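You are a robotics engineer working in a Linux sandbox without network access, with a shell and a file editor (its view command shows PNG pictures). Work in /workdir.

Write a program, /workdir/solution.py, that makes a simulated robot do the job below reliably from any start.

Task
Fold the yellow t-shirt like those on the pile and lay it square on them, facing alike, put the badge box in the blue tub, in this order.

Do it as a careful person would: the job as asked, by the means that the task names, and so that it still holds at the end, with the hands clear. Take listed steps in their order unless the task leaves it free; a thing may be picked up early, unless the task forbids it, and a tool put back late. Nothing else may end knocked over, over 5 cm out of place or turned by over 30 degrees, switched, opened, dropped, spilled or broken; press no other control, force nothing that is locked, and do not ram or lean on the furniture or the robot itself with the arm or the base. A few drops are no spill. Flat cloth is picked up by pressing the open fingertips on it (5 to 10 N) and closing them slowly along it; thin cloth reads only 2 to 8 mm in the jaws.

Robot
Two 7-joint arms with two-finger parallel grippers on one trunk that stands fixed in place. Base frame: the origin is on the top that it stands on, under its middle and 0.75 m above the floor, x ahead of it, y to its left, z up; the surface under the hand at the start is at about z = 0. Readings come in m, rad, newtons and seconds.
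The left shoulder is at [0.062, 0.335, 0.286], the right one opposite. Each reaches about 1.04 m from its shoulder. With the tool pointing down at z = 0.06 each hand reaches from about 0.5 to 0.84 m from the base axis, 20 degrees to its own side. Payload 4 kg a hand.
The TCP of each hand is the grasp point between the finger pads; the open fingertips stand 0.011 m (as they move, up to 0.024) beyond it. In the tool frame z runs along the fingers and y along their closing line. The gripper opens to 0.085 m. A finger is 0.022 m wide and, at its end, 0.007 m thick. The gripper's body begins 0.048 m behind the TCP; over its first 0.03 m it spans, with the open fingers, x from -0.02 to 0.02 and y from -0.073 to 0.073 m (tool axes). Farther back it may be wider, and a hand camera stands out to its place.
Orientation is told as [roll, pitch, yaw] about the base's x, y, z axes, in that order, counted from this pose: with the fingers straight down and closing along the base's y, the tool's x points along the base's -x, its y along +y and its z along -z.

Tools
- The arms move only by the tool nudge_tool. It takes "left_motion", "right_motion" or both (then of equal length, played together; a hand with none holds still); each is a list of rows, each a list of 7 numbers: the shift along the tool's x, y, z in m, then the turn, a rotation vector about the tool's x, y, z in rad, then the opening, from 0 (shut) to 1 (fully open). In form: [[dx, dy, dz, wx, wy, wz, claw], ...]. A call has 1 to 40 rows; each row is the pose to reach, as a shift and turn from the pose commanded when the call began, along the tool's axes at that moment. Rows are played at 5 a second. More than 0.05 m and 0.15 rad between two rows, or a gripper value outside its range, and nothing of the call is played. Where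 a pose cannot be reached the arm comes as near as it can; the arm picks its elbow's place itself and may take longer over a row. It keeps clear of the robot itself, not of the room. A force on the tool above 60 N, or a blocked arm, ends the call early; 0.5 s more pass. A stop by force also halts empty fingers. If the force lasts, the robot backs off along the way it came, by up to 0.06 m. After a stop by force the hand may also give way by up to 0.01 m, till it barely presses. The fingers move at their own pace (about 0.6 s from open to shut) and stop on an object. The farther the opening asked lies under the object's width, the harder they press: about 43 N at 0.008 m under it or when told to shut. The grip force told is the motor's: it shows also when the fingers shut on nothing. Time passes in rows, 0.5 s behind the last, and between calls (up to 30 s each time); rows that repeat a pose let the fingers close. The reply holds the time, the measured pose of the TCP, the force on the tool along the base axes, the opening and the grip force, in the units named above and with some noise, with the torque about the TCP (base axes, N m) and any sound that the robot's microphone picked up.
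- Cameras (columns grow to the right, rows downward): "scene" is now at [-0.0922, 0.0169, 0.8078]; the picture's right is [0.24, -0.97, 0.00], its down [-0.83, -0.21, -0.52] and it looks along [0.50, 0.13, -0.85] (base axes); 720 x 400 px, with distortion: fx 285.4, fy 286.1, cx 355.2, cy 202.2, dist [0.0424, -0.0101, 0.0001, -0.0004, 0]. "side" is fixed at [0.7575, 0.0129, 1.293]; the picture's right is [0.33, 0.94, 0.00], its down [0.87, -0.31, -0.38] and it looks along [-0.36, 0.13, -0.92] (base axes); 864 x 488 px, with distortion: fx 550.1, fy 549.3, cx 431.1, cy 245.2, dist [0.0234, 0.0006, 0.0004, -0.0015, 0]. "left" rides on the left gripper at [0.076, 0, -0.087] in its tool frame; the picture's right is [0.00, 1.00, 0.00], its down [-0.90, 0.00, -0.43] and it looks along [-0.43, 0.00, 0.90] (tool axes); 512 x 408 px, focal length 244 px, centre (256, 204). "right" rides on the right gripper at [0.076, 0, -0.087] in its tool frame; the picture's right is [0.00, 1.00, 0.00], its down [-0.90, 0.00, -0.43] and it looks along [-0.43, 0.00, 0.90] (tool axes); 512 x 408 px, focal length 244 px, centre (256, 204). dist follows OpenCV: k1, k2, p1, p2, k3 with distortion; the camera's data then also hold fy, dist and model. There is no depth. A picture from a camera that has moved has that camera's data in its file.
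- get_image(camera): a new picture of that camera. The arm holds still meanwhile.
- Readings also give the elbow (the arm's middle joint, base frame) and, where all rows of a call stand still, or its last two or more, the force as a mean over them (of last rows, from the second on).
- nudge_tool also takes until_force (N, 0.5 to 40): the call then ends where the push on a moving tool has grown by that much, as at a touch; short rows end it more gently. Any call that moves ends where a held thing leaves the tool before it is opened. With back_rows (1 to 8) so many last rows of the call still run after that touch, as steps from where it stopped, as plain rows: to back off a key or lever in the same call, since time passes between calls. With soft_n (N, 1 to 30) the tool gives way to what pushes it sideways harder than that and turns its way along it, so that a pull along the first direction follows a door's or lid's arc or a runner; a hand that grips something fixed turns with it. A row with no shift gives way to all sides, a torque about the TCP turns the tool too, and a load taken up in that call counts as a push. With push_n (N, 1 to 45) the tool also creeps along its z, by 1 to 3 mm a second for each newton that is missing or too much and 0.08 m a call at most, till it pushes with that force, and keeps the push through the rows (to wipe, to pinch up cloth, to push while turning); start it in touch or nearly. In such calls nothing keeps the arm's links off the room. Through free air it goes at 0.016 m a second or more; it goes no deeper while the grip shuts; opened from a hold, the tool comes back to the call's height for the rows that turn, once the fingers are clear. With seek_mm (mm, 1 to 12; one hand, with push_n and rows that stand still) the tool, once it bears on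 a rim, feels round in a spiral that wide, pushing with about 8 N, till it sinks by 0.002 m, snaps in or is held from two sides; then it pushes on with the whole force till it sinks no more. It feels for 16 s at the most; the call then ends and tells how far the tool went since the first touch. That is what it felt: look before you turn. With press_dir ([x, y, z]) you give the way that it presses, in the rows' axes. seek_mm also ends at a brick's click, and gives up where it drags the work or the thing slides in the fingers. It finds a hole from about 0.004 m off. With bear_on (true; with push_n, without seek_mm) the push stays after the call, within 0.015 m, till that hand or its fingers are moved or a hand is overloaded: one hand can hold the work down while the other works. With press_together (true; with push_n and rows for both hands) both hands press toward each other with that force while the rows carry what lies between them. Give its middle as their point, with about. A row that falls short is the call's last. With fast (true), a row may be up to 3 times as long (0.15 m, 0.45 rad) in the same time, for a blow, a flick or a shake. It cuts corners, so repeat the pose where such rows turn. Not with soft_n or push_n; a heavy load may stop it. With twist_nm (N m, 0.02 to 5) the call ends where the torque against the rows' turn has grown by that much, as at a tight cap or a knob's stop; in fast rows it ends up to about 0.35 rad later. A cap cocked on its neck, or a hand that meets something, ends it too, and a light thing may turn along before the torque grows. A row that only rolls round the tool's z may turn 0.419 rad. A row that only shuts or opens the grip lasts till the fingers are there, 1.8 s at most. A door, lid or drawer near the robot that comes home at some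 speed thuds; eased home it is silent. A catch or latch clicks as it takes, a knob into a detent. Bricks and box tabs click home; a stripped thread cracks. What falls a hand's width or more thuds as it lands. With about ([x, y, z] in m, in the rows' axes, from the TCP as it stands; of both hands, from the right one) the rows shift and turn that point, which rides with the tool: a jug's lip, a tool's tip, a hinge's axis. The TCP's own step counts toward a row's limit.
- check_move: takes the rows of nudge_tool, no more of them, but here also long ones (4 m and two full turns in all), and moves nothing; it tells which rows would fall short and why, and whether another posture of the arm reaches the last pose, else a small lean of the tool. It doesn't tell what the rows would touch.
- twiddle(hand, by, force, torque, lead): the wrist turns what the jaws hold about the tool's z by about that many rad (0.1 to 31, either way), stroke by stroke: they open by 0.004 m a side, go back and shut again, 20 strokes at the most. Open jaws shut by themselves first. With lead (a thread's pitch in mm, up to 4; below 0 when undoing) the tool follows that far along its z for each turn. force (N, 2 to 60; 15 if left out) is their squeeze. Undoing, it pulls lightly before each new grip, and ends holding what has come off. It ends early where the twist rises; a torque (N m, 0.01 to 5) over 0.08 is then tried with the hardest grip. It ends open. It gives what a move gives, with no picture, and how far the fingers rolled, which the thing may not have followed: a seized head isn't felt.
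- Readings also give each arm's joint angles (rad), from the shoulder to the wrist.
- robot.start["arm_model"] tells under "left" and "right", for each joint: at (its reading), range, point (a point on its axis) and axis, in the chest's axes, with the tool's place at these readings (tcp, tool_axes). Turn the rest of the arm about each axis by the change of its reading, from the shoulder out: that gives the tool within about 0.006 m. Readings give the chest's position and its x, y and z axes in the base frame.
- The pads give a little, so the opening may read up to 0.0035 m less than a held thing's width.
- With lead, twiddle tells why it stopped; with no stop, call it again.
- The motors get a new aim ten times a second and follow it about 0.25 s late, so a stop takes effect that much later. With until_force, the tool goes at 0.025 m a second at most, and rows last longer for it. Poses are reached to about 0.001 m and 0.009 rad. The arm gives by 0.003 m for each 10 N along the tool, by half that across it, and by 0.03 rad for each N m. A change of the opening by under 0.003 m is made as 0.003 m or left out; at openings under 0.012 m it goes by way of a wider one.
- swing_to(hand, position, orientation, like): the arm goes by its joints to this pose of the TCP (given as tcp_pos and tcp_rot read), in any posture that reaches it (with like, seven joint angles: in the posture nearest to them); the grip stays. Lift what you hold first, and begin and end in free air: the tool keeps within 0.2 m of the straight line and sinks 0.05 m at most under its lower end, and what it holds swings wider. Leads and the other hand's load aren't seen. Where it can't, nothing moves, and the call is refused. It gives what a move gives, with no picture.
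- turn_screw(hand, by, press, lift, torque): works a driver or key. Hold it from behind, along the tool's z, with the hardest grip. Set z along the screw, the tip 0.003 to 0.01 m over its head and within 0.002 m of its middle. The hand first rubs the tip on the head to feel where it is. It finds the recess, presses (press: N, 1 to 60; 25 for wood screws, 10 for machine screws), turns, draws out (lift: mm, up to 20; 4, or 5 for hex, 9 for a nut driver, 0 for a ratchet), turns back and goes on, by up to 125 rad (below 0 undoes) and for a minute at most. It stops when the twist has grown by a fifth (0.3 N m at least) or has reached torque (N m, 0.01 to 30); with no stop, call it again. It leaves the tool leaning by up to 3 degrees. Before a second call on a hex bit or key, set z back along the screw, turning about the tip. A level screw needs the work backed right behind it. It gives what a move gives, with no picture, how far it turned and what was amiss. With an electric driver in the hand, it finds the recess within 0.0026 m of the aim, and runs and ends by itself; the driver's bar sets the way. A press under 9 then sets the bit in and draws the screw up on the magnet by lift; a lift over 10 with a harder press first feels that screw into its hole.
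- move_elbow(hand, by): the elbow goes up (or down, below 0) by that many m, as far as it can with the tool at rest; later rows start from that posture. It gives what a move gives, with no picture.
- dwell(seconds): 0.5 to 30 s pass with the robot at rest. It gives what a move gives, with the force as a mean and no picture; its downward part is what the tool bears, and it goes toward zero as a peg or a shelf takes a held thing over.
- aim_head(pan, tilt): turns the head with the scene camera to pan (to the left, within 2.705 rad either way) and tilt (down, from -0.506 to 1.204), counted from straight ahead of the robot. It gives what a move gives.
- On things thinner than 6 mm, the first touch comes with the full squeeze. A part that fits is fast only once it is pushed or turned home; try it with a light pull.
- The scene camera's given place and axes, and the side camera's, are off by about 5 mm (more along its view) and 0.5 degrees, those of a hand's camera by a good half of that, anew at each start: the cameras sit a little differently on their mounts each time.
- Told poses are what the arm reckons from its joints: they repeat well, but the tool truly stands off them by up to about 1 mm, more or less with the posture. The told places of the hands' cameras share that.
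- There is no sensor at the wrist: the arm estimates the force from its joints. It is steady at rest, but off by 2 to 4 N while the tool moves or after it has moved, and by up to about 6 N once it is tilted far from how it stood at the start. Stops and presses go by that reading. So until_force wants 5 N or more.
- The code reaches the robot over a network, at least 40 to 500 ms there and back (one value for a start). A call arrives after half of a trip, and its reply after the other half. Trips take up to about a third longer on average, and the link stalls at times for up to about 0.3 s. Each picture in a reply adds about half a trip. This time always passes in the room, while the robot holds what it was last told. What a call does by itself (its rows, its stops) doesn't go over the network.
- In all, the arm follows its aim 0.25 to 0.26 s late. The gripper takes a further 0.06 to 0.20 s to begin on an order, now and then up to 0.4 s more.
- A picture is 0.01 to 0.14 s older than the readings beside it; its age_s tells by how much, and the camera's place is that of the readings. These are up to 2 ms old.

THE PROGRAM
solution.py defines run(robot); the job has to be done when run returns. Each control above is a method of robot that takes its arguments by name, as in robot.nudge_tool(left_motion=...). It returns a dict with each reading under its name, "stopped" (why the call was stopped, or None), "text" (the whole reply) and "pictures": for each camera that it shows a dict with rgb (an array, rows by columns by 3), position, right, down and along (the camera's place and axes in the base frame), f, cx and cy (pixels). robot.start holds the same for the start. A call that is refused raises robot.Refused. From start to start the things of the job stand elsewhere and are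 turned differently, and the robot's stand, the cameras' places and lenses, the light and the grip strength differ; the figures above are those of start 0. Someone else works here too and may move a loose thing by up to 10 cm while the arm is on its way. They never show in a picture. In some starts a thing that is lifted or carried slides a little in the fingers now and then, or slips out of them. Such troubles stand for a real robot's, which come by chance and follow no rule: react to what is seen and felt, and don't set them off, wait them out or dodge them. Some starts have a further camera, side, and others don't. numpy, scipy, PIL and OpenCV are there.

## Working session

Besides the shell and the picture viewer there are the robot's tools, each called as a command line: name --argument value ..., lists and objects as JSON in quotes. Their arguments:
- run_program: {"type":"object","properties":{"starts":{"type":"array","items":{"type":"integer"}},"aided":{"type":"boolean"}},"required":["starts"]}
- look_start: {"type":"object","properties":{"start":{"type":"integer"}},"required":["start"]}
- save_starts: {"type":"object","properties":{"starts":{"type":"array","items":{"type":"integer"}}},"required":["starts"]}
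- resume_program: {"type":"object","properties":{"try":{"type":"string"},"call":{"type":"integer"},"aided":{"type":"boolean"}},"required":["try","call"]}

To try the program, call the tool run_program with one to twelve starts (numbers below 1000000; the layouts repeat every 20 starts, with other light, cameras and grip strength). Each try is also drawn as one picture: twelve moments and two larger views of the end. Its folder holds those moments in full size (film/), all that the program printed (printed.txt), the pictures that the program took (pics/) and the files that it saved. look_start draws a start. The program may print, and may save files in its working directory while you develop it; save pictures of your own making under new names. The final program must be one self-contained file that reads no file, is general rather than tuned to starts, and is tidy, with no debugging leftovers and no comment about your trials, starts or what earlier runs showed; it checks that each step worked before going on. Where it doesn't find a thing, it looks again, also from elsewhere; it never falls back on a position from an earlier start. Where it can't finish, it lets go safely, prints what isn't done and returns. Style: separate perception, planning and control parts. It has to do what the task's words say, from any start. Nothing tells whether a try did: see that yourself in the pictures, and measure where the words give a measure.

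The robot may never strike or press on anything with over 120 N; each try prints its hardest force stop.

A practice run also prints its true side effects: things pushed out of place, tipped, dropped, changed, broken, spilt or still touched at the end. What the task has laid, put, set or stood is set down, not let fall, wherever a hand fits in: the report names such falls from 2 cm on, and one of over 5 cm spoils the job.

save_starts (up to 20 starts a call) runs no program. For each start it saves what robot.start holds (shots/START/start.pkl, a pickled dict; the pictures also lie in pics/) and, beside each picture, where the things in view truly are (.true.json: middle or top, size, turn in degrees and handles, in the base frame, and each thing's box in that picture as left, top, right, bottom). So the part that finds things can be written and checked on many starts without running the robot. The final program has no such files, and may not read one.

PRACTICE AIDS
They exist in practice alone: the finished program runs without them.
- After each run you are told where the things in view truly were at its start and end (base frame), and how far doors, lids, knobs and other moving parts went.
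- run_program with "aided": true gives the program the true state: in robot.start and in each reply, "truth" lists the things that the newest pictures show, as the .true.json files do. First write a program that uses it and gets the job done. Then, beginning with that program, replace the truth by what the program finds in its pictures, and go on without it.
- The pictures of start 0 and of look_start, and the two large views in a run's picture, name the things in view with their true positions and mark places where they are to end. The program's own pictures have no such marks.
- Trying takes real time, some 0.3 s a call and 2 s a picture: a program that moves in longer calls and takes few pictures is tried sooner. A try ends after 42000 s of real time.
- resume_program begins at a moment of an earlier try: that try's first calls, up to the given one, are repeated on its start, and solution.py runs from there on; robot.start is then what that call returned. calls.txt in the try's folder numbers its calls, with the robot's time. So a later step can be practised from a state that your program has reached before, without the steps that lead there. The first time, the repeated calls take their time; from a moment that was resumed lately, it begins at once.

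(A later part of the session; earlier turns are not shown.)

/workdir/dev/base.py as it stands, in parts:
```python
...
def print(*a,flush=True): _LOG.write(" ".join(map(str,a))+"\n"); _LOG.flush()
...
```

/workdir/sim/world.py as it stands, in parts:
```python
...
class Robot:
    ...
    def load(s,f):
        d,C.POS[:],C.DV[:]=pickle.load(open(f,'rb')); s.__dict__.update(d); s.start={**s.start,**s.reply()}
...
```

```bash
cd /workdir; grep -rih "refus" runs/*/log.txt runs/*/printed.txt | cut -c1-300 | sort | uniq -c | head; cat runs/004_start0/log.txt | cut -c1-170 | head -90; cat dev/mk.sh; cat sim/world.py | sed -n 1,271p | cut -c1-260 | head -150
```

```text
      1 /workdir/runs/003_start0 3.13.15 (main, Aug  5 2026, 12:25:43) [GCC 15.3.0] ['Refused', '__class__', '__copy__', '__deepcopy__', '__delattr__', '__dict__', '__dir__', '__doc__', '__eq__', '__firstlineno__', '__format__', '__ge__', '__getattr__', '__getattribute__', '__getstate__', '__gt__', '__hash_
      1 Refused: it found no way there; nothing moved
      1 Refused: row 1 steps farther than a row can; nothing moved
#!/bin/bash
# mk.sh minutes files...
m=$1; shift; cd /workdir/dev
{ cat base.py; echo "DEADLINE=$(( $(date +%s) + m*60 ))"; cat "$@"; } > ../solution.py; python3 -m py_compile ../solution.py && echo ok $(date)
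"""local stand-in for the robot and its room"""
import numpy as np,pickle,json,cv2,os,copy,time
from scipy.spatial.transform import Rotation as Rot
import cloth as C,render as RD
from kin import Arm
R0=np.diag([-1.,1,-1]); HS=('left','right'); DT=.02
def tipz(w): return float(np.interp(w,[.013,.029,.042,.059,.072,.085],[.024,.0236,.022,.019,.0157,.011]))
def Rz(a): c,s=np.cos(a),np.sin(a); return np.array([[c,-s,0],[s,c,0],[0,0,1]])
def segdist(a,b,c,d):
    u,v,m=b-a,d-c,a-c; uu,vv,x,y,z=u@u+1e-9,v@v+1e-9,u@v,u@m,v@m
    s=np.clip((x*z-y*vv)/(uu*vv-x*x+1e-12),0,1); t=np.clip((x*s+z)/vv,0,1); s=np.clip((x*t-y)/uu,0,1)
    return np.linalg.norm(m+u*s-v*t)
class Thing:
    def __init__(s,t,mat):
        s.c=np.array(t.get('centre',t.get('top')),float); sz=t['size']; s.s=np.array([sz[0],sz[1],sz[2] if len(sz)>2 else .035])/2; s.yaw=np.radians(t['yaw']); s.mat=mat
        if 'top' in t: s.c[2]=.0175
        s.c0=s.c.copy(); s.yaw0=s.yaw
    def local(s,p): return (p-s.c)@Rz(s.yaw)
    def walls(s):
        R=Rz(s.yaw); a,b,c=s.s
        return [(s.c+R@np.array(o),R,np.array(z)) for o,z in(((a,0,0),(.002,b,c)),((-a,0,0),(.002,b,c)),((0,b,0),(a,.002,c)),((0,-b,0),(a,.002,c)),((0,0,.002-c),(a,b,.002)))]
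class Hand:
    def __init__(s,start,h):
        s.arm=Arm(start,h); s.q=s.arm.q0.copy(); s.w=s.aim_w=.085; s.reset(); s.F=np.zeros(3); s.att=np.zeros(0,int); s.loc=np.zeros((0,3)); s.side=np.zeros(0); s.stop_w=0; s.thing=None; s.shut=False
    def reset(s):
        s.p,s.R,P,_=s.arm.fk(s.q); s.J=P[[1,3,5]]; s.cmd=(s.p.copy(),s.R.copy()); s.hist=[s.pack(s.p,s.R,s.J)]*20
    def pack(s,p,R,J): return np.vstack([p,R,J])
    def caps(s):
        t=tipz(s.w); y=s.w/2+.0035; L=[]
        for g in(1,-1): L+=[(x,g*y,t-.004,x,g*y,t-.04,.004) for x in(.007,-.007)]+[(0,g*(y+.012),t-.045,0,g*(.03+s.w*.35),-.075,.012)]
        L+=[(0,0,-.088,0,0,-.15,.038),(.065,-.035,-.112,.065,.035,-.112,.016),(0,0,-.16,0,0,-.31,.043)]; L=np.array(L)
        A=np.vstack([s.p+L[:,:3]@s.R.T,s.J[1],s.J[0],s.J[0]*[1,1,0]]); B=np.vstack([s.p+L[:,3:6]@s.R.T,s.J[2],s.J[1],s.J[0]])
        return A,B,np.r_[L[:,6],.045,.048,.048]
class Robot:
    class Refused(Exception): pass
    def __init__(s,n,out=None,verbose=True,layers=9,**par):
        s.rng=np.random.default_rng(n); s.n=n; s.out=out; s.verbose=verbose; s.layers=layers; s.par=par; C.params(**par); s.calls=0; s.warned=set(); s.film=[]; s.warnings=[]
        s.base=pickle.load(open(f'/workdir/shots/{n%20}/start.pkl','rb')); tr={}
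        for cam in('scene','left','right','side'):
            for t in json.load(open(f'/workdir/shots/{n%20}/pics/000_{cam}.true.json'))['things']:
                tr[t['name']+('2' if t['name'].startswith('folded') and t['centre'][2]<.025 else '')]=t
        pl=tr.get('folded yellow t-shirt') or tr.get('folded yellow t-shirt2') or dict(centre=[.376,.732,.035],size=[.286,.372,.02],yaw=92); tr['folded yellow t-shirt']=pl
        tr.setdefault('shirt board',dict(centre=[*pl['centre'][:2],.003],size=[.32,.39,.006],yaw=91)); tr.setdefault('helper tray',dict(centre=[*tr['badge box']['centre'][:2],.005],size=[.105,.085,.009],yaw=tr['badge box']['yaw']))
        s.th={k:Thing(tr[nm],m) for k,nm,m in(('basket','shirt basket',5),('board','shirt board',6),('pile','folded yellow t-shirt',12),('box','badge box',7),('tub','fair tub',8),('tray','helper tray',9))}
        p=s.th['pile']; p.c[2]=.0255; p.s[:]=.139,.178,.0195; p.c[0]+=.005; p.c0=p.c.copy()
        s.h={h:Hand(s.base,h) for h in HS}; s.t=0; s.head=list(s.base['head pan, tilt']); s.quiet=0; s.awake=0; s.prev=None
        s.err={c:(s.rng.normal(0,k*.003,3),Rot.from_rotvec(s.rng.normal(0,k*.005,3)).as_matrix()) for c,k in(('scene',1),('left',.55),('right',.55))}
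        s.heap(); s.start=s.reply(); s.start['arm_model']=s.base['arm_model']; s.start['pictures']={c:s.picture(c) for c in('scene','left','right')}
    def heap(s):
        f=f'/workdir/sim/heaps/{s.n%40}.npy'; b=s.th['basket']
        if not os.path.exists(f):
            r=np.random.default_rng(s.n%40); k=r.integers(C.N); C.POS[:,:2]=(C.UV-C.UV[k])@Rz(r.random()*6.3)[:2,:2]; C.POS[:,2]=.8+r.random(C.N)*.003; C.DV[:]=0
            C.BC[0,:3]=[0,0,-.02]; C.BX[0,0]=1; C.BY[0,1]=1; C.BS[0,:3]=[2,2,.02]; C.CNT[:5]=0,0,0,1,1; C.AI[:3]=k; C.AW[0]=[1,0,0,1]; C.AT[0]=C.POS[k]; C.AV[0]=0; C.frames(400); C.AV[0,2]=-.25*C.H
            for i in range(900):
                if C.AT[0,2]<.1: C.CNT[4]=0
                C.frames(1); d=np.hypot(C.POS[:,0],C.POS[:,1]); C.POS[:,:2]*=np.where(d>.095,1-np.minimum(d-.095,.001)/np.maximum(d,.01),1)[:,None]
            os.makedirs('/workdir/sim/heaps',exist_ok=True); np.save(f,C.POS)
        C.POS[:]=np.load(f); C.POS[:,:2]+=b.c[:2]; C.POS[:,2]+=.003; C.DV[:]=0; C.HELD[:]=0; C.CNT[4]=0
    def warn(s,key,*a):
        if (s.calls,key) not in s.warned:
            s.warned.add((s.calls,key)); m=f'!! [{s.calls}] t={s.t:.1f} {key} '+' '.join(map(str,a)); s.warnings.append(m)
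            if s.verbose: print(m)
    def support(s,p):
        z=0
        for k in('board','pile'):
            t=s.th[k]
            if (abs(t.local(p)[:2])<t.s[:2]-(.004 if k=='board' else 0)).all(): z=max(z,t.c[2]+t.s[2])
        return z
    def grip(s,H,w0):
        t=tipz(H.w)
        if H.w>w0+1e-6 and H.w>H.stop_w+.003:
            H.att=H.att[:0]; H.loc=H.loc[:0]; H.side=H.side[:0]; H.stop_w=0; H.shut=False
            if H.thing:
                T=s.th[H.thing[0]]; floor=T.s[2]+(.004 if H.thing[0]=='box' else 0)
                if T.c[2]-floor>.012: s.warn('drop',H.thing[0],round(T.c[2]-floor,3))
                T.c[2]=floor; H.thing=None
        if H.w>=w0 or H.shut: return
        for k in('box','basket','tray'):
            T=s.th[k]; l=T.local(H.p); y=abs(H.R[:,1]@Rz(T.yaw)); ax=int(y[:2].argmax()); low=l[2]-t
            if k=='box': hit=(abs(l[:2])<T.s[:2]).all() and low<T.s[2]-.003 and H.w<2*T.s[ax]; wd=2*T.s[ax]-.003
            else: hit=abs(abs(l[ax])-T.s[ax])<.03 and abs(l[1-ax])<T.s[1-ax] and low<T.s[2]-.003 and H.w<.008 and H.R[2,2]<-.8; wd=.004
            if hit:
                T.c+=Rz(T.yaw)[:,ax]*(l[ax] if k=='box' else l[ax]-np.sign(l[ax])*T.s[ax]); H.thing=(k,(T.c-H.p)@H.R,Rz(T.yaw)[:,0]@H.R); H.stop_w=wd; H.shut=True; return
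        if np.abs(C.POS[:,:3]-H.p).max(1).min()>.08: return
        L=(C.samples()-H.p)@H.R; new=[]
        if H.w<.011:
            k=np.where((abs(L[:,0])<.012)&(L[:,2]<t+.001)&(L[:,2]>t-.037)&(abs(L[:,1])<.009))[0]; H.shut=True
            if len(k) or len(H.att): H.stop_w=float(np.clip(.002+len(k)*.00005,.002,.009))
            new=[(i,0) for i in k]; L[:,1]*=.4
        else:
            for g in(1,-1):
                tip=H.p+H.R@np.array([0,g*(H.w/2+.0035),t]); z=min((tip+H.R[:,0]*x)[2] for x in(.011,-.011))
                if z-s.support(tip)<.005 and not (H.side==g).any():
                    new+=[(i,g) for i in np.where((abs(L[:,0])<.012)&(L[:,2]>t-.008)&(L[:,2]<t+.012)&(abs(L[:,1]*g-H.w/2-.0035)<.005))[0]]
            if new and s.layers<9:
                new.sort(key=lambda e:L[e[0],2]); seeds=[]; keep=[]
                for i,g in new:
                    mine=[j for j,f in seeds if f==g]
                    if any(np.linalg.norm(C.SUV[i]-C.SUV[j])<.03 for j in mine): keep.append((i,g))
                    elif len(mine)<s.layers: seeds.append((i,g)); keep.append((i,g))
                new=keep
        for i,g in new:
            if len(H.att)<60 and (not len(H.att) or np.linalg.norm(C.SUV[H.att]-C.SUV[i],axis=1).min()>.013):
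                H.att=np.r_[H.att,i]; H.side=np.r_[H.side,g]; H.loc=np.vstack([H.loc,L[i]-[0,g*H.w/2,t]])
    def tick(s):
        s.t+=DT; caps=[]
        for h,H in s.h.items():
            M=np.mean(H.hist[-20:-5],0); U,_,Vt=np.linalg.svd(M[1:4]); H.R=U@Vt; H.p=M[0].copy(); H.J=M[4:]; w0=H.w
            H.w=float(np.clip(max(H.aim_w,H.stop_w),H.w-.0025,H.w+.0025)); H.F=np.zeros(3)
            if H.p[2]>.08: H.wall=0
            if H.p[2]<.11:
                tips=[H.p+H.R@np.array([x,g*(H.w/2+.0035),tipz(H.w)]) for x in(.011,-.011) for g in(1,-1)]
                B=s.th['board']
                for p in tips:
                    l=B.local(p); d=B.s[:2]-abs(l[:2])
                    if p[2]<.005 and 0<d.min()<.004: ax=int(d.argmin()); sh=-Rz(B.yaw)[:,ax]*np.sign(l[ax])*d.min(); B.c+=sh; s.th['pile'].c+=sh
                K=s.th['basket']
                for p in tips:
                    l=K.local(p); d=l[0]-K.s[0]; side=getattr(H,'wall',0)
                    if p[2]<.06 and abs(l[1])<K.s[1] and abs(d)<.07:
                        if not side: H.wall=side=np.sign(d)
                        if d*side<0:
                            sh=np.array([0,d,0]); inside=(abs(K.local(C.POS[:,:3]))[:,:2]<K.s[:2]).all(1).mean()>.8; K.c+=sh
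                            if inside: C.POS[:,1]+=d
                d=max(s.support(p)-p[2] for p in tips)
                if H.thing: T=s.th[H.thing[0]]; d=max(d,T.s[2]+(.004 if H.thing[0]=='box' else 0)-(H.p+H.R@H.thing[1])[2])
                if d>0: H.p[2]+=d; H.F[2]=d*3300
                if d>.01: s.warn('press',h,round(d*3300))
            s.grip(H,w0); caps.append(H.caps())
            if H.thing: T=s.th[H.thing[0]]; T.c=H.p+H.R@H.thing[1]; x=H.R@H.thing[2]; T.yaw=np.arctan2(x[1],x[0])
        Y,X=s.th['tray'],s.th['box']; l=Y.local(X.c)
        if X.c[2]<.022 and (abs(l[:2])<(.02,.022)).all(): Y.c+=Rz(Y.yaw)@np.r_[l[:2]-np.clip(l[:2],(-.012,-.014),(.012,.014)),0]
        caps.append((np.array([[0,0,0.]]),np.array([[-.14,0,.8]]),np.array([.025])))
        bk=s.th['basket']; Q=bk.c+np.array([[1,1,0],[1,-1,0],[-1,-1,0],[-1,1,0]])*bk.s@Rz(bk.yaw).T
        for z in(-.018,.002,.022): caps.append((Q+[0,0,z],np.roll(Q,1,0)+[0,0,z],np.full(4,.008)))
        A,B,R=(np.concatenate(x) for x in zip(*caps)); s.cap=(A,B,R)
        if s.prev is None: s.prev=(A,B)
        held=sum(len(H.att) for H in s.h.values()); moving=max(abs(A-s.prev[0]).max(),abs(B-s.prev[1]).max())>1e-5
        if moving and round(s.t/DT)%10==0 and not s.ghost: s.check(A,B,R)
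        near=any(np.abs(C.POS[:,:3]-H.p).max(1).min()<.075 for H in s.h.values()) or (moving and s.th['board'].c[1]!=getattr(s,'by',0) and C.POS[:,1].max()>s.th['board'].c[1]-.2); s.by=s.th['board'].c[1]
        if held or near: s.quiet=0
        if s.quiet<25:
            n=len(R); K=5*C.SUB; C.CA[:n,:3]=s.prev[0]; C.CB[:n,:3]=s.prev[1]; C.CAV[:n,:3]=(A-s.prev[0])/K; C.CBV[:n,:3]=(B-s.prev[1])/K; C.CR[:n]=R+.001; C.CMU[:n]=.5; C.CNT[2]=n; C.CSKIP[:]=0
            for j,H in enumerate(s.h.values()):
                if len(H.att): C.CSKIP[[12*j+i for i in(0,1,3,4)]]=1
            bx=[((.3475,.24,-.02),0,(.3975,.68,.02)),((.3475,1.43,-.02),0,(.6,.5,.02))]+[(T.c,T.yaw,T.s) for k,T in s.th.items() if k not in('basket','tray')]
            for k,(c,a,z) in enumerate(bx): C.BV[k,:3]=(c-C.BC[k,:3])/K if k in(2,3) and abs(c-C.BC[k,:3]).max()<.01 else 0; C.BC[k,:3]=c; C.BX[k,:2]=np.cos(a),np.sin(a); C.BY[k,:2]=-np.sin(a),np.cos(a); C.BS[k,:3]=z
            C.CNT[3]=len(bx); C.HELD[:]=0; n=0
            for H in s.h.values():
                m=len(H.att)cat: runs/004_start0/log.txt: No such file or directory
```

```bash
cd /workdir; grep -rl "found no way" runs/ | head; for f in $(grep -rl "found no way" runs/*/printed.txt); do tail -20 $f | cut -c1-220; done; head -70 runs/004_start0/printed.txt | cut -c1-170; sed -n 150,271p sim/world.py | cut -c1-240
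```

```text
runs/005_start2/printed.txt
Traceback (most recent call last):
  File "solution.py", line 131, in run
    B.swing('left',pose('left',(.35,.88,.4),0,90))
    ~~~~~~~^^^^^^^^^^^^^^^^^^^^^^^^^^^^^^^^^^^^^^^
  File "solution.py", line 62, in swing
    s.call('swing_to',hand=h,position=list(map(float,P[:3])),orientation=list(map(float,e)),like=[float(-SIDE[h]*np.radians(P[3])),.3,0,1.5,0,1.3,float(SIDE[h]*np.radians(P[5]))])
    ~~~~~~^^^^^^^^^^^^^^^^^^^^^^^^^^^^^^^^^^^^^^^^^^^^^^^^^^^^^^^^^^^^^^^^^^^^^^^^^^^^^^^^^^^^^^^^^^^^^^^^^^^^^^^^^^^^^^^^^^^^^^^^^^^^^^^^^^^^^^^^^^^^^^^^^^^^^^^^^^^^^^^^^^^^^^^^^
  File "solution.py", line 53, in call
    t=time.time(); t0=s.last.get('t',0); r=getattr(s.r,name)(**kw); s.n+=1
                                           ~~~~~~~~~~~~~~~~~^^^^^^
Refused: it found no way there; nothing moved
LANE 0 Thu Dec 31 18:06:59 2026
[1] swing_to  t=7.5 dt=7.5 real=28 clock=18:07:27 stop=None
     right [0.3983, -0.1286, 0.2999] err [0. 0. 0.] F [-0.1, -1.1, 0.5] w 0.0852 q [ 0.44  0.22 -0.12  1.63  0.03  1.28 -0.03]
[2] swing_to  t=15.9 dt=8.4 real=30 clock=18:07:57 stop=None
     left [0.4504, 0.3003, 0.3502] err [0. 0. 0.] F [1.4, -0.9, 0.5] w 0.0852 q [ 0.1   0.19  0.03  1.51 -0.    1.44  0.01]
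[3] nudge_tool  t=17.9 dt=2.0 real=8 clock=18:08:05 stop=None
     rows 5 fast True
     left [0.4494, 0.299, 0.0347] err [-0.001 -0.001 -0.   ] F [-1.1, -1.5, 0.7] w 0.0852 q [ 0.08  0.63  0.01  2.04 -0.03  0.46  0.03]
[4] nudge_tool  t=20.9 dt=3.0 real=11 clock=18:08:16 stop=stopped in row 11 (left hand): the force on the tool changed by as much as was asked; the commanded pose now lie
     rows 12 fast False
     left [0.4495, 0.2988, 0.0109] err [-0.001 -0.001  0.011] F [-0.5, -1.5, 1.6] w 0.0852 q [ 0.09  0.69  0.02  2.05 -0.03  0.4   0.03]
     TEXT ["left joints allow a turn about the tool's z of: [4.189, -4.189]", "stopped in row 11 (left hand): the force on the tool changed by as much as was asked; the c
[5] dwell  t=22.2 dt=1.3 real=6 clock=18:08:22 stop=None
t: 22.2
left_tcp_pos: [0.4495, 0.2989, 0.011]
left_tcp_rot: [0.004, 0.001, 3.066]
left_force: [-0.6, -1.8, 1.2]
left_mean force: [-0.55, -1.66, 1.16]
left_wrist_torque: [0.26, -0.14, -0.16]
left_width: 0.0852
left_grip_force: 0.0
left_joint angles: [0.084, 0.691, 0.014, 2.054, -0.03, 0.396, 0.03]
left_elbow: [0.3279, 0.313, 0.6098]
right_tcp_pos: [0.3983, -0.1286, 0.2998]
right_tcp_rot: [0.0, 0.004, -2.606]
right_force: [-0.5, -1.0, 0.7]
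right_mean force: [-0.49, -1.03, 0.69]
right_wrist_torque: [0.23, 0.09, 0.18]
right_width: 0.0852
right_grip_force: 0.1
right_joint angles: [0.44, 0.222, -0.119, 1.634, 0.028, 1.285, -0.026]
right_elbow: [0.1451, -0.2959, 0.6971]
chest position: [-0.0, -0.0001, 0.2858]
chest axes: [[1.0, 0.0, 0.0], [0.0, 1.0, 0.0], [0.0, 0.0, 1.0]]
head pan, tilt: [0.244, 1.026]
[6] nudge_tool  t=23.4 dt=1.2 real=4 clock=18:08:27 stop=None
     rows 2 fast False
     left [0.4499, 0.3004, 0.0351] err [-0.  0.  0.] F [0.2, -1.7, -2.7] w 0.0593 q [ 0.08  0.63  0.02  2.04 -0.03  0.46  0.03]
[7] nudge_tool  t=25.8 dt=2.4 real=8 clock=18:08:35 stop=stopped in row 8 (left hand): the force on the tool changed by as much as was asked; the commanded pose now lies 
     rows 12 fast False
     left [0.4501, 0.2999, 0.0189] err [ 0.    -0.     0.019] F [-2.0, -0.8, 0.6] w 0.0593 q [ 0.08  0.67  0.02  2.05 -0.03  0.42  0.03]
     TEXT ["left joints allow a turn about the tool's z of: [4.189, -4.189]", "stopped in row 8 (left hand): the force on the tool changed by as much as was asked; the co
[8] dwell  t=27.0 dt=1.2 real=5 clock=18:08:40 stop=None
t: 27.0
left_tcp_pos: [0.45, 0.2999, 0.0189]
left_tcp_rot: [0.002, 0.001, 3.066]
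left_force: [-1.6, -0.3, 0.5]
left_mean force: [-1.63, -0.56, 0.33]
left_wrist_torque: [-0.05, -0.41, -0.17]
left_width: 0.0593
left_grip_force: 0.5
left_joint angles: [0.082, 0.67, 0.014, 2.049, -0.028, 0.419, 0.03]
left_elbow: [0.3212, 0.3142, 0.6151]
right_tcp_pos: [0.3983, -0.1286, 0.2998]
right_tcp_rot: [0.0, 0.004, -2.606]
right_force: [-0.5, -1.0, 0.7]
right_mean force: [-0.51, -1.02, 0.69]
right_wrist_torque: [0.22, 0.1, 0.18]
right_width: 0.0852
right_grip_force: 0.0
right_joint angles: [0.44, 0.222, -0.119, 1.634, 0.028, 1.285, -0.026]
right_elbow: [0.1451, -0.2959, 0.6971]
chest position: [-0.0, -0.0001, 0.2858]
chest axes: [[1.0, 0.0, 0.0], [0.0, 1.0, 0.0], [0.0, 0.0, 1.0]]
head pan, tilt: [0.244, 1.026]
[9] nudge_tool  t=28.2 dt=1.2 real=5 clock=18:08:45 stop=None
     rows 2 fast False
     left [0.4498, 0.2996, 0.0355] err [-0. -0.  0.] F [-0.4, -1.2, -1.3] w 0.0293 q [ 0.08  0.63  0.02  2.04 -0.03  0.46  0.03]
[10] nudge_tool  t=30.1 dt=1.9 real=7 clock=18:08:52 stop=stopped in row 6 (left hand): the force on the tool changed by as much as was asked; the commanded pose now lies
     rows 12 fast False
                m=len(H.att)
                if m:
                    tg=H.p+(H.loc+np.c_[0*H.side,H.side*H.w/2,0*H.side+tipz(H.w)])@H.R.T; old=getattr(H,'tg',np.zeros((0,3))); cur=C.samples(H.att); cur[:len(old)]=old[:m]; H.tg=tg
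                    W=C.SW[H.att]; C.AI[n*3:(n+m)*3]=C.SI[H.att].ravel(); C.AW[n:n+m]=np.c_[W,1/(W*W).sum(1)]; C.AT[n:n+m,:3]=cur; C.AV[n:n+m,:3]=(tg-cur)/K; C.HELD[C.SI[H.att][W>0]]=1; H.sl=slice(n,n+m); n+=m
                    if not H.shut:
                        k=np.abs(C.POS[:,:3]-H.p+[0,0,.02]).max(1)<H.w/2; C.DV[k&(C.HELD==0),2]+=2e-5
                else: H.tg=np.zeros((0,3))
            C.CNT[4]=n; C.AF[:n]=0; x0=C.POS.copy(); C.frames(5); s.awake+=DT
            for H in s.h.values():
                if len(H.att): H.F=H.F-C.AF[H.sl,:3].sum(0)/K*C.MASS/C.HH
            s.quiet=s.quiet+1 if np.percentile(np.abs(C.POS-x0).max(1),98)/DT<.03 else 0
            for k in('box','tub'):
                T=s.th[k]
                if round(s.t/DT)%10==0 and (abs(T.local(C.POS[:,:3]))<T.s+.003).all(1).any(): s.warn('cloth touches',k)
        s.prev=(A,B)
    def check(s,A,B,R):
        for i in(0,3,2,5,6,7,8,9,10):
            for j in(12,15,14,17,18,19,20,21,22,23,24):
                d=segdist(A[i],B[i],A[j],B[j])-R[i]-R[j]
                if d<.02: s.warn('self',i,j,round(d,3))
        for o in(0,12):
            for i in(0,3,6,7,8,9):
                for j in(11+12-o,24,11+o):
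                    if segdist(A[o+i],B[o+i],A[j],B[j])-R[o+i]-R[j]<.02: s.warn('self',o+i,j)
            for i in(2,5,6,7,8,9):
                for p in(A[o+i],B[o+i],(A[o+i]+B[o+i])/2):
                    if p[2]-R[o+i]<s.support(p)+.003: s.warn('link low',o+i,p.round(3))
            H=s.h[HS[o//12]]
            for i in range(9):
                for k in('box','tub','basket'):
                    T=s.th[k]
                    for p in(A[o+i],B[o+i]):
                        l=abs(T.local(p))-T.s-R[o+i]
                        if (l<0).all() and not(H.thing and H.thing[0]==k) and (k=='box' or l[:2].max()>-2*R[o+i]): s.warn('hand touches',k,o+i)
    def idle(s,T):
        for _ in range(int(round(T/DT))):
            for H in s.h.values(): H.hist=H.hist[-19:]+[H.hist[-1]]
            s.tick()
    def reply(s,stopped=None):
        r={'stopped':stopped,'text':stopped or '','t':round(s.t,1),'pictures':{},'chest position':s.base['chest position'],'chest axes':s.base['chest axes'],'head pan, tilt':list(s.head)}
        for h,H in s.h.items():
            r.update({h+'_tcp_pos':H.p.round(4).tolist(),h+'_tcp_rot':Rot.from_matrix(H.R@R0).as_euler('xyz').round(3).tolist(),h+'_force':(H.F+s.rng.normal(0,.6,3)).round(1).tolist(),h+'_width':round(H.w,4),h+'_joint angles':H.q.round(3).t
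        return r
    def nudge_tool(s,left_motion=None,right_motion=None,fast=False,until_force=None,push_n=None):
        s.calls+=1; rows={h:np.array(m,float) for h,m in zip(HS,(left_motion,right_motion)) if m is not None}; n=len(next(iter(rows.values())))
        for h,M in rows.items():
            Q=np.vstack([np.zeros(7),M]); r=Rot.from_rotvec(Q[:,3:6]); d=(r[:-1].inv()*r[1:]).as_rotvec(); k=3 if fast else 1
            if len(M)!=n or n>40 or np.linalg.norm(np.diff(Q[:,:3],axis=0),axis=1).max()>.05*k or np.linalg.norm(d,axis=1).max()>.15*k or M[:,6].min()<0 or M[:,6].max()>1: raise s.Refused(f'bad rows {h}')
        s.idle(.14); base={h:s.h[h].cmd for h in rows}; stopped=None; short=False; F0={h:s.h[h].F.copy() for h in rows}; creep={h:0 for h in rows}
        for i in range(n):
            goal={}; T=10
            for h,M in rows.items():
                H=s.h[h]; p,R=base[h]; P=p+R@M[i,:3]+R[:,2]*creep[h]; Q=R@Rot.from_rotvec(M[i,3:6]).as_matrix(); q,e,a=(H.q,0,0) if s.ghost else H.arm.ik(P,Q,H.q,30); x,Y,J,_=H.arm.fk(q)
                if s.ghost: J=J*0+[0,0,3]
                if e>.003 or a>.02: s.warn('SHORT',h,i,P.round(3),round(e,3),q.round(2)); short=True; P,Q=x,Y
                T=max(T,int(abs(q-H.q).max()/(2.6 if fast else 1.3)/DT))
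                if until_force: T=max(T,int(np.linalg.norm(P-H.cmd[0])/.025/DT))
                if np.linalg.norm(P-H.cmd[0])<1e-3 and M[i,6]*.085<H.aim_w-.003: T=max(T,int((H.w-M[i,6]*.085)/.0025)+25)
                if push_n: creep[h]+=float(np.clip((push_n-H.F[2])*.0003,-.002,.0032))
                s.qlog.append((s.calls,h,q.copy(),q-H.q)); H.q=q; goal[h]=(H.hist[-1],H.pack(P,Q,J[[1,3,5]])); H.cmd=(P,Q); H.aim_w=M[i,6]*.085
            for k in range(T):
                for h,H in s.h.items(): H.hist=H.hist[-19:]+[goal[h][0]+(goal[h][1]-goal[h][0])*(k+1)/T if h in goal else H.hist[-1]]
                s.tick()
                if until_force and any(np.linalg.norm(s.h[h].F-F0[h])>until_force for h in rows):
                    stopped='force'
                    for h in rows: H=s.h[h]; H.hist=[H.pack(H.p-[0,0,H.F[2]/3300],H.R,H.J)]*20; H.cmd=(H.hist[0][0].copy(),H.R.copy())
                    break
            if s.out and s.dense and i%s.dense==s.dense-1: s.snap(f'{s.calls}.{i}')
            if stopped or short: break
        s.idle(.5); r=s.reply(stopped); s.idle(.14); s.snap(str(s.calls)); return r
    dense=0; ghost=False; qlog=[]
    def swing_to(s,hand,position,orientation,like=None):
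        s.calls+=1; H=s.h[hand]; R=Rot.from_euler('xyz',orientation).as_matrix()@R0; q,e,a=H.arm.ik(np.array(position),R,np.array(like if like is not None else H.q,float),300)
        if e>.003 or a>.02: raise s.Refused('no posture')
        q0=H.q.copy()
        for k in range(1,61): H.q=q0+(q-q0)*k/60; H.reset(); s.tick()
        s.t+=6; return s.reply()
    def dwell(s,seconds): s.calls+=1; s.idle(seconds+.6); return s.reply()
    def aim_head(s,pan,tilt): s.calls+=1; s.head=[pan,tilt]; s.idle(1.4); return s.reply()
    def get_image(s,camera):
        s.calls+=1; s.idle(.06); p=s.picture(camera); s.idle(.14)
        if s.out: cv2.imwrite(f'{s.out}/{s.calls:03d}_{camera}.png',p['rgb'][...,::-1]); json.dump({k:np.array(v).tolist() for k,v in p.items() if k!='rgb'},open(f'{s.out}/{s.calls:03d}_{camera}.json','w'))
        return {'stopped':None,'text':'','pictures':{camera:p}}
    def parts(s,arms=True):
        L=[RD.cloth_part()]
        for k,T in s.th.items():
            for b in(T.walls() if k in('basket','tub') else[(T.c,Rz(T.yaw),T.s)]): L.append((*RD.box(*b),T.mat,None))
        T=s.th["pile"]; q=np.array([[-1,-1],[1,-1],[1,1],[-1,1]])*T.s[:2]
        L.append((T.c+np.c_[q*[1,-1],np.full(4,T.s[2]+2e-4)]@Rz(T.yaw).T,np.tile([0,0,1.],(4,1)),np.array([[0,1,2],[0,2,3]]),1 if T.mat==12 else 9,q+[0,.186])); L.append((*RD.box(np.array([.07,.6,.002]),np.eye(3),(.1,.2,.002)),11,None))
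        for H in s.h.values():
            A,B,R=H.caps()
            for i in range(12 if arms else 8):
                if i!=7: L.append((*RD.capsule(A[i],B[i],R[i]),4 if i<7 else 3,None))
        return L
    def picture(s,cam):
        b=s.base['pictures'][cam]
        if cam=='scene':
            a,t=s.head; al=Rz(a)@[np.cos(t),0,-np.sin(t)]; rt=Rz(a)@[0,-1,0]; dn=np.cross(al,rt); o=np.array([-.16,0,.875])+.0935*al-.025*dn
        else:
            H=s.h[cam]; o=H.p+H.R@[.076,0,-.087]; rt=H.R[:,1]; al=H.R@[-.4305,0,.9026]; dn=np.cross(al,rt)
        p=dict(position=o,right=rt,down=dn,along=al,f=b['f'],cx=b['cx'],cy=b['cy'],age_s=.05); d,E=s.err[cam]
        p['rgb']=RD.render({**p,'position':o+d,'right':E@rt,'down':E@dn,'along':E@al},b['rgb'].shape[1::-1],s.parts(),s.rng); return p
    def view(s,top=False,size=(480,360)):
        cam=RD.lookat(np.array([.39,.26,2.5]),(.4,.26,0),size[0]*1.8,size) if top else RD.lookat(np.array([1.75,-.35,1.05]),(.4,.25,.3),size[0]*1.05,size)
        return RD.render(cam,size,s.parts(not top))[...,::-1].copy()
    def snap(s,label):
        if s.out: im=np.vstack([s.view(),s.view(True)[30:330]]); cv2.putText(im,f'{s.n}: {label} t={s.t:.0f}',(4,16),0,.6,(0,255,0),2); cv2.imwrite(f'{s.out}/f{s.calls:03d}_{int(s.t*10):05d}.jpg',im)
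    def save(s,f):
        d={k:v for k,v in s.__dict__.items() if k not in('out','verbose')}; pickle.dump((d,C.POS.copy(),C.DV.copy()),open(f,'wb'))
    def load(s,f):
        d,C.POS[:],C.DV[:]=pickle.load(open(f,'rb')); s.__dict__.update(d); s.start={**s.start,**s.reply()}
    def held_uv(s,h): H=s.h[h]; return C.SUV[H.att].round(2)
    def point(s,u,v): return C.samples([int(np.argmin(np.hypot(*(C.SUV-[u,v]).T)))])[0]
    def rehang(s,h):
        """fresh untangled cloth from the same grip"""
        H=s.h[h]
        if not len(H.att): return
        uv=C.SUV[H.att]; d=np.linalg.norm(uv-np.median(uv,0),axis=1); g=uv[d.argmin()]; keep=np.linalg.norm(uv-g,axis=1)<.03; H.att,H.loc,H.side=H.att[keep],H.loc[keep],H.side[keep]
        p=C.samples(H.att).mean(0); a=C.UV.mean(0)-g; a/=np.linalg.norm(a); b=np.array([-a[1],a[0]]); az=s.rng.random()*6.3; e=np.array([np.cos(az),np.sin(az),0]); n=np.array([-e[1],e[0],0])
        x=(C.UV-g)@b; z=(C.UV-g)@a; C.POS[:,:3]=p+x[:,None]*e-z[:,None]*[0,0,1]+n*(.01*np.sin(x*25+az))[:,None]; C.DV[:]=0
        C.CNT[2]=0; C.CNT[3]=0; C.HELD[:]=0; k=H.att[0]; C.AI[:3]=C.SI[k]; W=C.SW[k]; C.AW[0]=np.r_[W,1/(W*W).sum()]; C.AT[0,:3]=p; C.AV[0]=0; C.CNT[4]=1
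        C.params(**{**s.par,'damp':8}); C.frames(500); C.params(**s.par); H.tg=np.zeros((0,3))
```

```bash
cd /workdir; python3 - <<'E'
import pickle,numpy as np
np.set_printoptions(precision=2,suppress=True,linewidth=200)
for n in range(20):
    s=pickle.load(open(f'shots/{n}/start.pkl','rb'))
    print(n,np.array(s['left_tcp_pos']),np.array(s['left_joint angles']),np.array(s['right_tcp_pos']),np.array(s['right_joint angles']),'side' in s['pictures'])
E
cat runs/005_start0/log.txt | cut -c1-200 | head -50
```

```text
0 [0.43 0.45 0.34] [ 0.43  0.27  0.98  1.56 -0.22  1.43 -2.57] [0.38 0.03 0.26] [ 0.82  0.44 -0.03  1.45  0.02  1.25  2.29] True
1 [0.45 0.54 0.36] [-0.04  0.35  0.69  1.32 -0.22  1.55 -2.43] [0.37 0.06 0.26] [ 0.89  0.48  0.01  1.38 -0.    1.28  2.26] True
2 [0.45 0.43 0.33] [ 0.44  0.3   0.96  1.53 -0.25  1.44 -2.61] [0.37 0.04 0.34] [ 0.87  0.41  0.02  1.23 -0.01  1.5   2.29] True
3 [0.44 0.47 0.37] [ 0.02  0.23  0.51  1.42 -0.11  1.52 -2.66] [0.38 0.03 0.34] [0.85 0.4  0.   1.24 0.   1.5  2.29] True
4 [0.47 0.48 0.32] [ 0.34  0.42  1.05  1.48 -0.36  1.45 -2.44] [0.37 0.04 0.26] [ 0.84  0.45 -0.03  1.43  0.01  1.26  2.27] True
5 [0.41 0.44 0.34] [ 0.78  0.3   1.42  1.64 -0.3   1.46 -2.47] [ 0.46 -0.04  0.36] [ 0.55  0.45 -0.14  1.1   0.06  1.59  2.47] True
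6 [0.42 0.46 0.29] [ 0.3   0.26  0.84  1.7  -0.2   1.28 -2.57] [ 0.38 -0.02  0.31] [ 0.71  0.33 -0.08  1.46  0.02  1.36  2.35] True
7 [0.43 0.33 0.32] [-0.95  0.56 -1.53  1.61  0.56  1.51  2.52] [ 0.46 -0.06  0.37] [ 0.43  0.41 -0.27  1.16  0.11  1.58  2.47] True
8 [0.5  0.47 0.34] [ 0.33  0.51  1.12  1.31 -0.45  1.59 -2.42] [ 0.38 -0.03  0.34] [0.77 0.3  0.01 1.39 0.   1.44 2.38] True
9 [0.41 0.47 0.35] [ 0.49  0.25  1.13  1.57 -0.23  1.47 -2.49] [ 0.38 -0.    0.32] [ 0.84  0.35  0.06  1.37 -0.02  1.42  2.36] True
10 [0.42 0.4  0.29] [ 0.78  0.31  1.27  1.77 -0.31  1.29 -2.58] [ 0.38 -0.02  0.37] [ 0.76  0.3  -0.    1.29  0.    1.54  2.38] True
11 [0.4  0.36 0.38] [ 1.88 -0.48  1.38  1.56  0.48  1.67  2.68] [ 0.38 -0.03  0.37] [ 0.76  0.29  0.01  1.3  -0.    1.55  2.39] True
12 [0.45 0.44 0.33] [ 0.23  0.25  0.65  1.54 -0.15  1.4  -2.71] [ 0.38 -0.02  0.33] [ 0.72  0.32 -0.08  1.41  0.02  1.41  2.34] True
13 [0.23 0.77 0.29] [-0.96  0.42  0.38  1.4  -0.16  1.35 -1.79] [0.37 0.06 0.29] [ 0.91  0.47  0.02  1.29 -0.01  1.38  2.25] True
14 [0.35 0.29 0.35] [ 2.02 -0.64  1.1   1.77  0.57  1.68  2.2 ] [0.38 0.01 0.32] [ 0.81  0.37 -0.01  1.37  0.    1.4   2.33] True
15 [0.44 0.45 0.33] [ 0.17  0.23  0.61  1.57 -0.13  1.38 -2.69] [ 0.38 -0.02  0.39] [ 0.78  0.32 -0.01  1.21  0.    1.61  2.36] True
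16 [0.37 0.5  0.34] [-0.    0.12  0.58  1.66 -0.07  1.38 -2.55] [0.38 0.03 0.35] [ 0.87  0.4   0.03  1.2  -0.01  1.54  2.3 ] True
17 [0.43 0.43 0.38] [ 0.48  0.21  0.96  1.45 -0.17  1.57 -2.68] [ 0.37 -0.05  0.33] [ 0.6   0.28 -0.18  1.47  0.05  1.4   2.36] True
18 [0.42 0.46 0.31] [ 0.53  0.31  1.19  1.65 -0.29  1.38 -2.44] [ 0.37 -0.04  0.29] [ 0.62  0.3  -0.16  1.55  0.05  1.29  2.35] True
19 [0.48 0.46 0.33] [ 0.38  0.43  1.04  1.45 -0.36  1.48 -2.49] [0.38 0.01 0.3 ] [0.82 0.39 0.   1.38 0.   1.37 2.32] True
[1] swing_to  t=7.5 dt=7.5 real=24 clock=19:37:55 stop=None
     right [0.3998, -0.1497, 0.35] err [0. 0. 0.] F [-0.1, -1.2, 0.2] w 0.0852 q [ 0.52  0.17  0.05  1.53 -0.01  1.44  0.01]
[2] swing_to  t=16.0 dt=8.5 real=26 clock=19:38:22 stop=None
     left [0.42, 0.6206, 0.4199] err [0. 0. 0.] F [1.9, -2.6, -0.1] w 0.0852 q [-0.54  0.37  0.24  1.04 -0.09  1.74  0.07]
[3] nudge_tool  t=17.7 dt=1.7 real=7 clock=19:38:29 stop=None
     rows 3 fast True
     left [0.4198, 0.6993, 0.4198] err [-0.    -0.001 -0.   ] F [-1.5, -3.0, 0.6] w 0.0852 q [-0.96  0.55 -0.36  0.78  0.19  1.83  0.7 ]
[4] get_image left t=None dt=0.0 real=2 clock=19:38:30 stop=None
    badge box [0.669, 0.55, 0.019] 81.0 0
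    folded yellow t-shirt [0.376, 0.734, 0.035] 93.0 0
    folded yellow t-shirt [0.372, 0.728, 0.015] 90.0 0
    shirt board [0.378, 0.732, 0.003] 91.0 0
[5] nudge_tool  t=21.9 dt=4.2 real=12 clock=19:38:42 stop=None
     rows 11 fast True
     left [0.3799, 0.9111, 0.0119] err [ 0.002 -0.002 -0.001] F [-0.2, -1.1, 0.0] w 0.0852 q [-1.07  1.14  0.01  0.89 -0.01  1.11 -0.49]
[6] nudge_tool  t=23.9 dt=2.0 real=14 clock=19:38:56 stop=None
     rows 6 fast False
     left [0.3788, 0.8127, 0.0155] err [0.001 0.003 0.003] F [-1.2, 5.6, 0.6] w 0.0852 q [-0.98  0.94  0.02  1.35 -0.02  0.84 -0.57]
[7] get_image side t=None dt=0.0 real=4 clock=19:39:00 stop=None
[8] nudge_tool  t=26.4 dt=2.5 real=18 clock=19:39:18 stop=None
     rows 6 fast False
     left [0.3791, 0.7019, 0.0151] err [0.001 0.002 0.003] F [0.1, 4.9, -1.2] w 0.0852 q [-0.86  0.8   0.01  1.71 -0.01  0.62 -0.7 ]
[9] nudge_tool  t=28.5 dt=2.1 real=10 clock=19:39:28 stop=None
     rows 3 fast True
     left [0.3786, 0.7192, 0.1486] err [ 0.001 -0.001 -0.001] F [0.2, -2.0, 0.4] w 0.0852 q [-0.89  0.61 -0.    1.54 -0.    0.99 -0.68]
[10] nudge_tool  t=30.9 dt=2.4 real=13 clock=19:39:40 stop=None
     rows 7 fast True
     left [0.4198, 0.549, 0.4203] err [-0.    -0.001  0.   ] F [-0.5, -1.6, -0.5] w 0.0852 q [-0.8   0.29 -0.38  1.18  0.11  1.7   0.46]
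[11] get_image left t=None dt=0.0 real=2 clock=19:39:43 stop=None
    badge box [0.669, 0.55, 0.019] 81.0 0
    folded yellow t-shirt [0.373, 0.54, 0.035] 91.0 0
    folded yellow t-shirt [0.368, 0.535, 0.015] 89.0 0
    shirt board [0.375, 0.531, 0.003] 90.0 0
[12] nudge_tool  t=35.3 dt=4.4 real=16 clock=19:39:58 stop=None
     rows 12 fast True
     left [0.3781, 0.3384, 0.014] err [ 0.    -0.002  0.001] F [-1.0, -3.0, 1.9] w 0.0852 q [-0.27  0.65 -0.33  2.28  0.7   0.3   0.9 ]
[13] nudge_tool  t=37.3 dt=2.0 real=14 clock=19:40:12 stop=None
     rows 6 fast False
     left [0.3782, 0.4463, 0.0139] err [ 0.    -0.004  0.001] F [1.2, -9.1, 2.4] w 0.0852 q [-0.67  0.69 -0.42  2.21  0.74  0.38  1.22]
[14] nudge_tool  t=39.3 dt=2.0 real=17 clock=19:40:29 stop=None
     rows 6 fast False
     left [0.3783, 0.5569, 0.0136] err [ 0.    -0.004  0.001] F [0.3, -7.9, 1.2] w 0.0852 q [-0.98  0.76 -0.51  2.03  0.72  0.53  1.54]
[15] nudge_tool  t=40.7 dt=1.4 real=7 clock=19:40:36 stop=None
     rows 3 fast True
     left [0.3778, 0.5387, 0.1498] err [-0.    -0.001 -0.   ] F [-1.4, 0.2, -2.0] w 0.0852 q [-1.14  0.49 -0.77  1.95  0.44  0.87  1.72]
[16] nudge_tool  t=43.1 dt=2.4 real=8 clock=19:40:44 stop=None
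     rows 7 fast True
     left [0.421, 0.6995, 0.4201] err [ 0.001 -0.     0.   ] F [-1.8, -2.5, -0.7] w 0.0852 q [-0.96  0.56 -0.39  0.77  0.21  1.84  0.69]
[17] get_image left t=None dt=0.0 real=2 clock=19:40:46 stop=None
    badge box [0.669, 0.55, 0.019] 81.0 0
```

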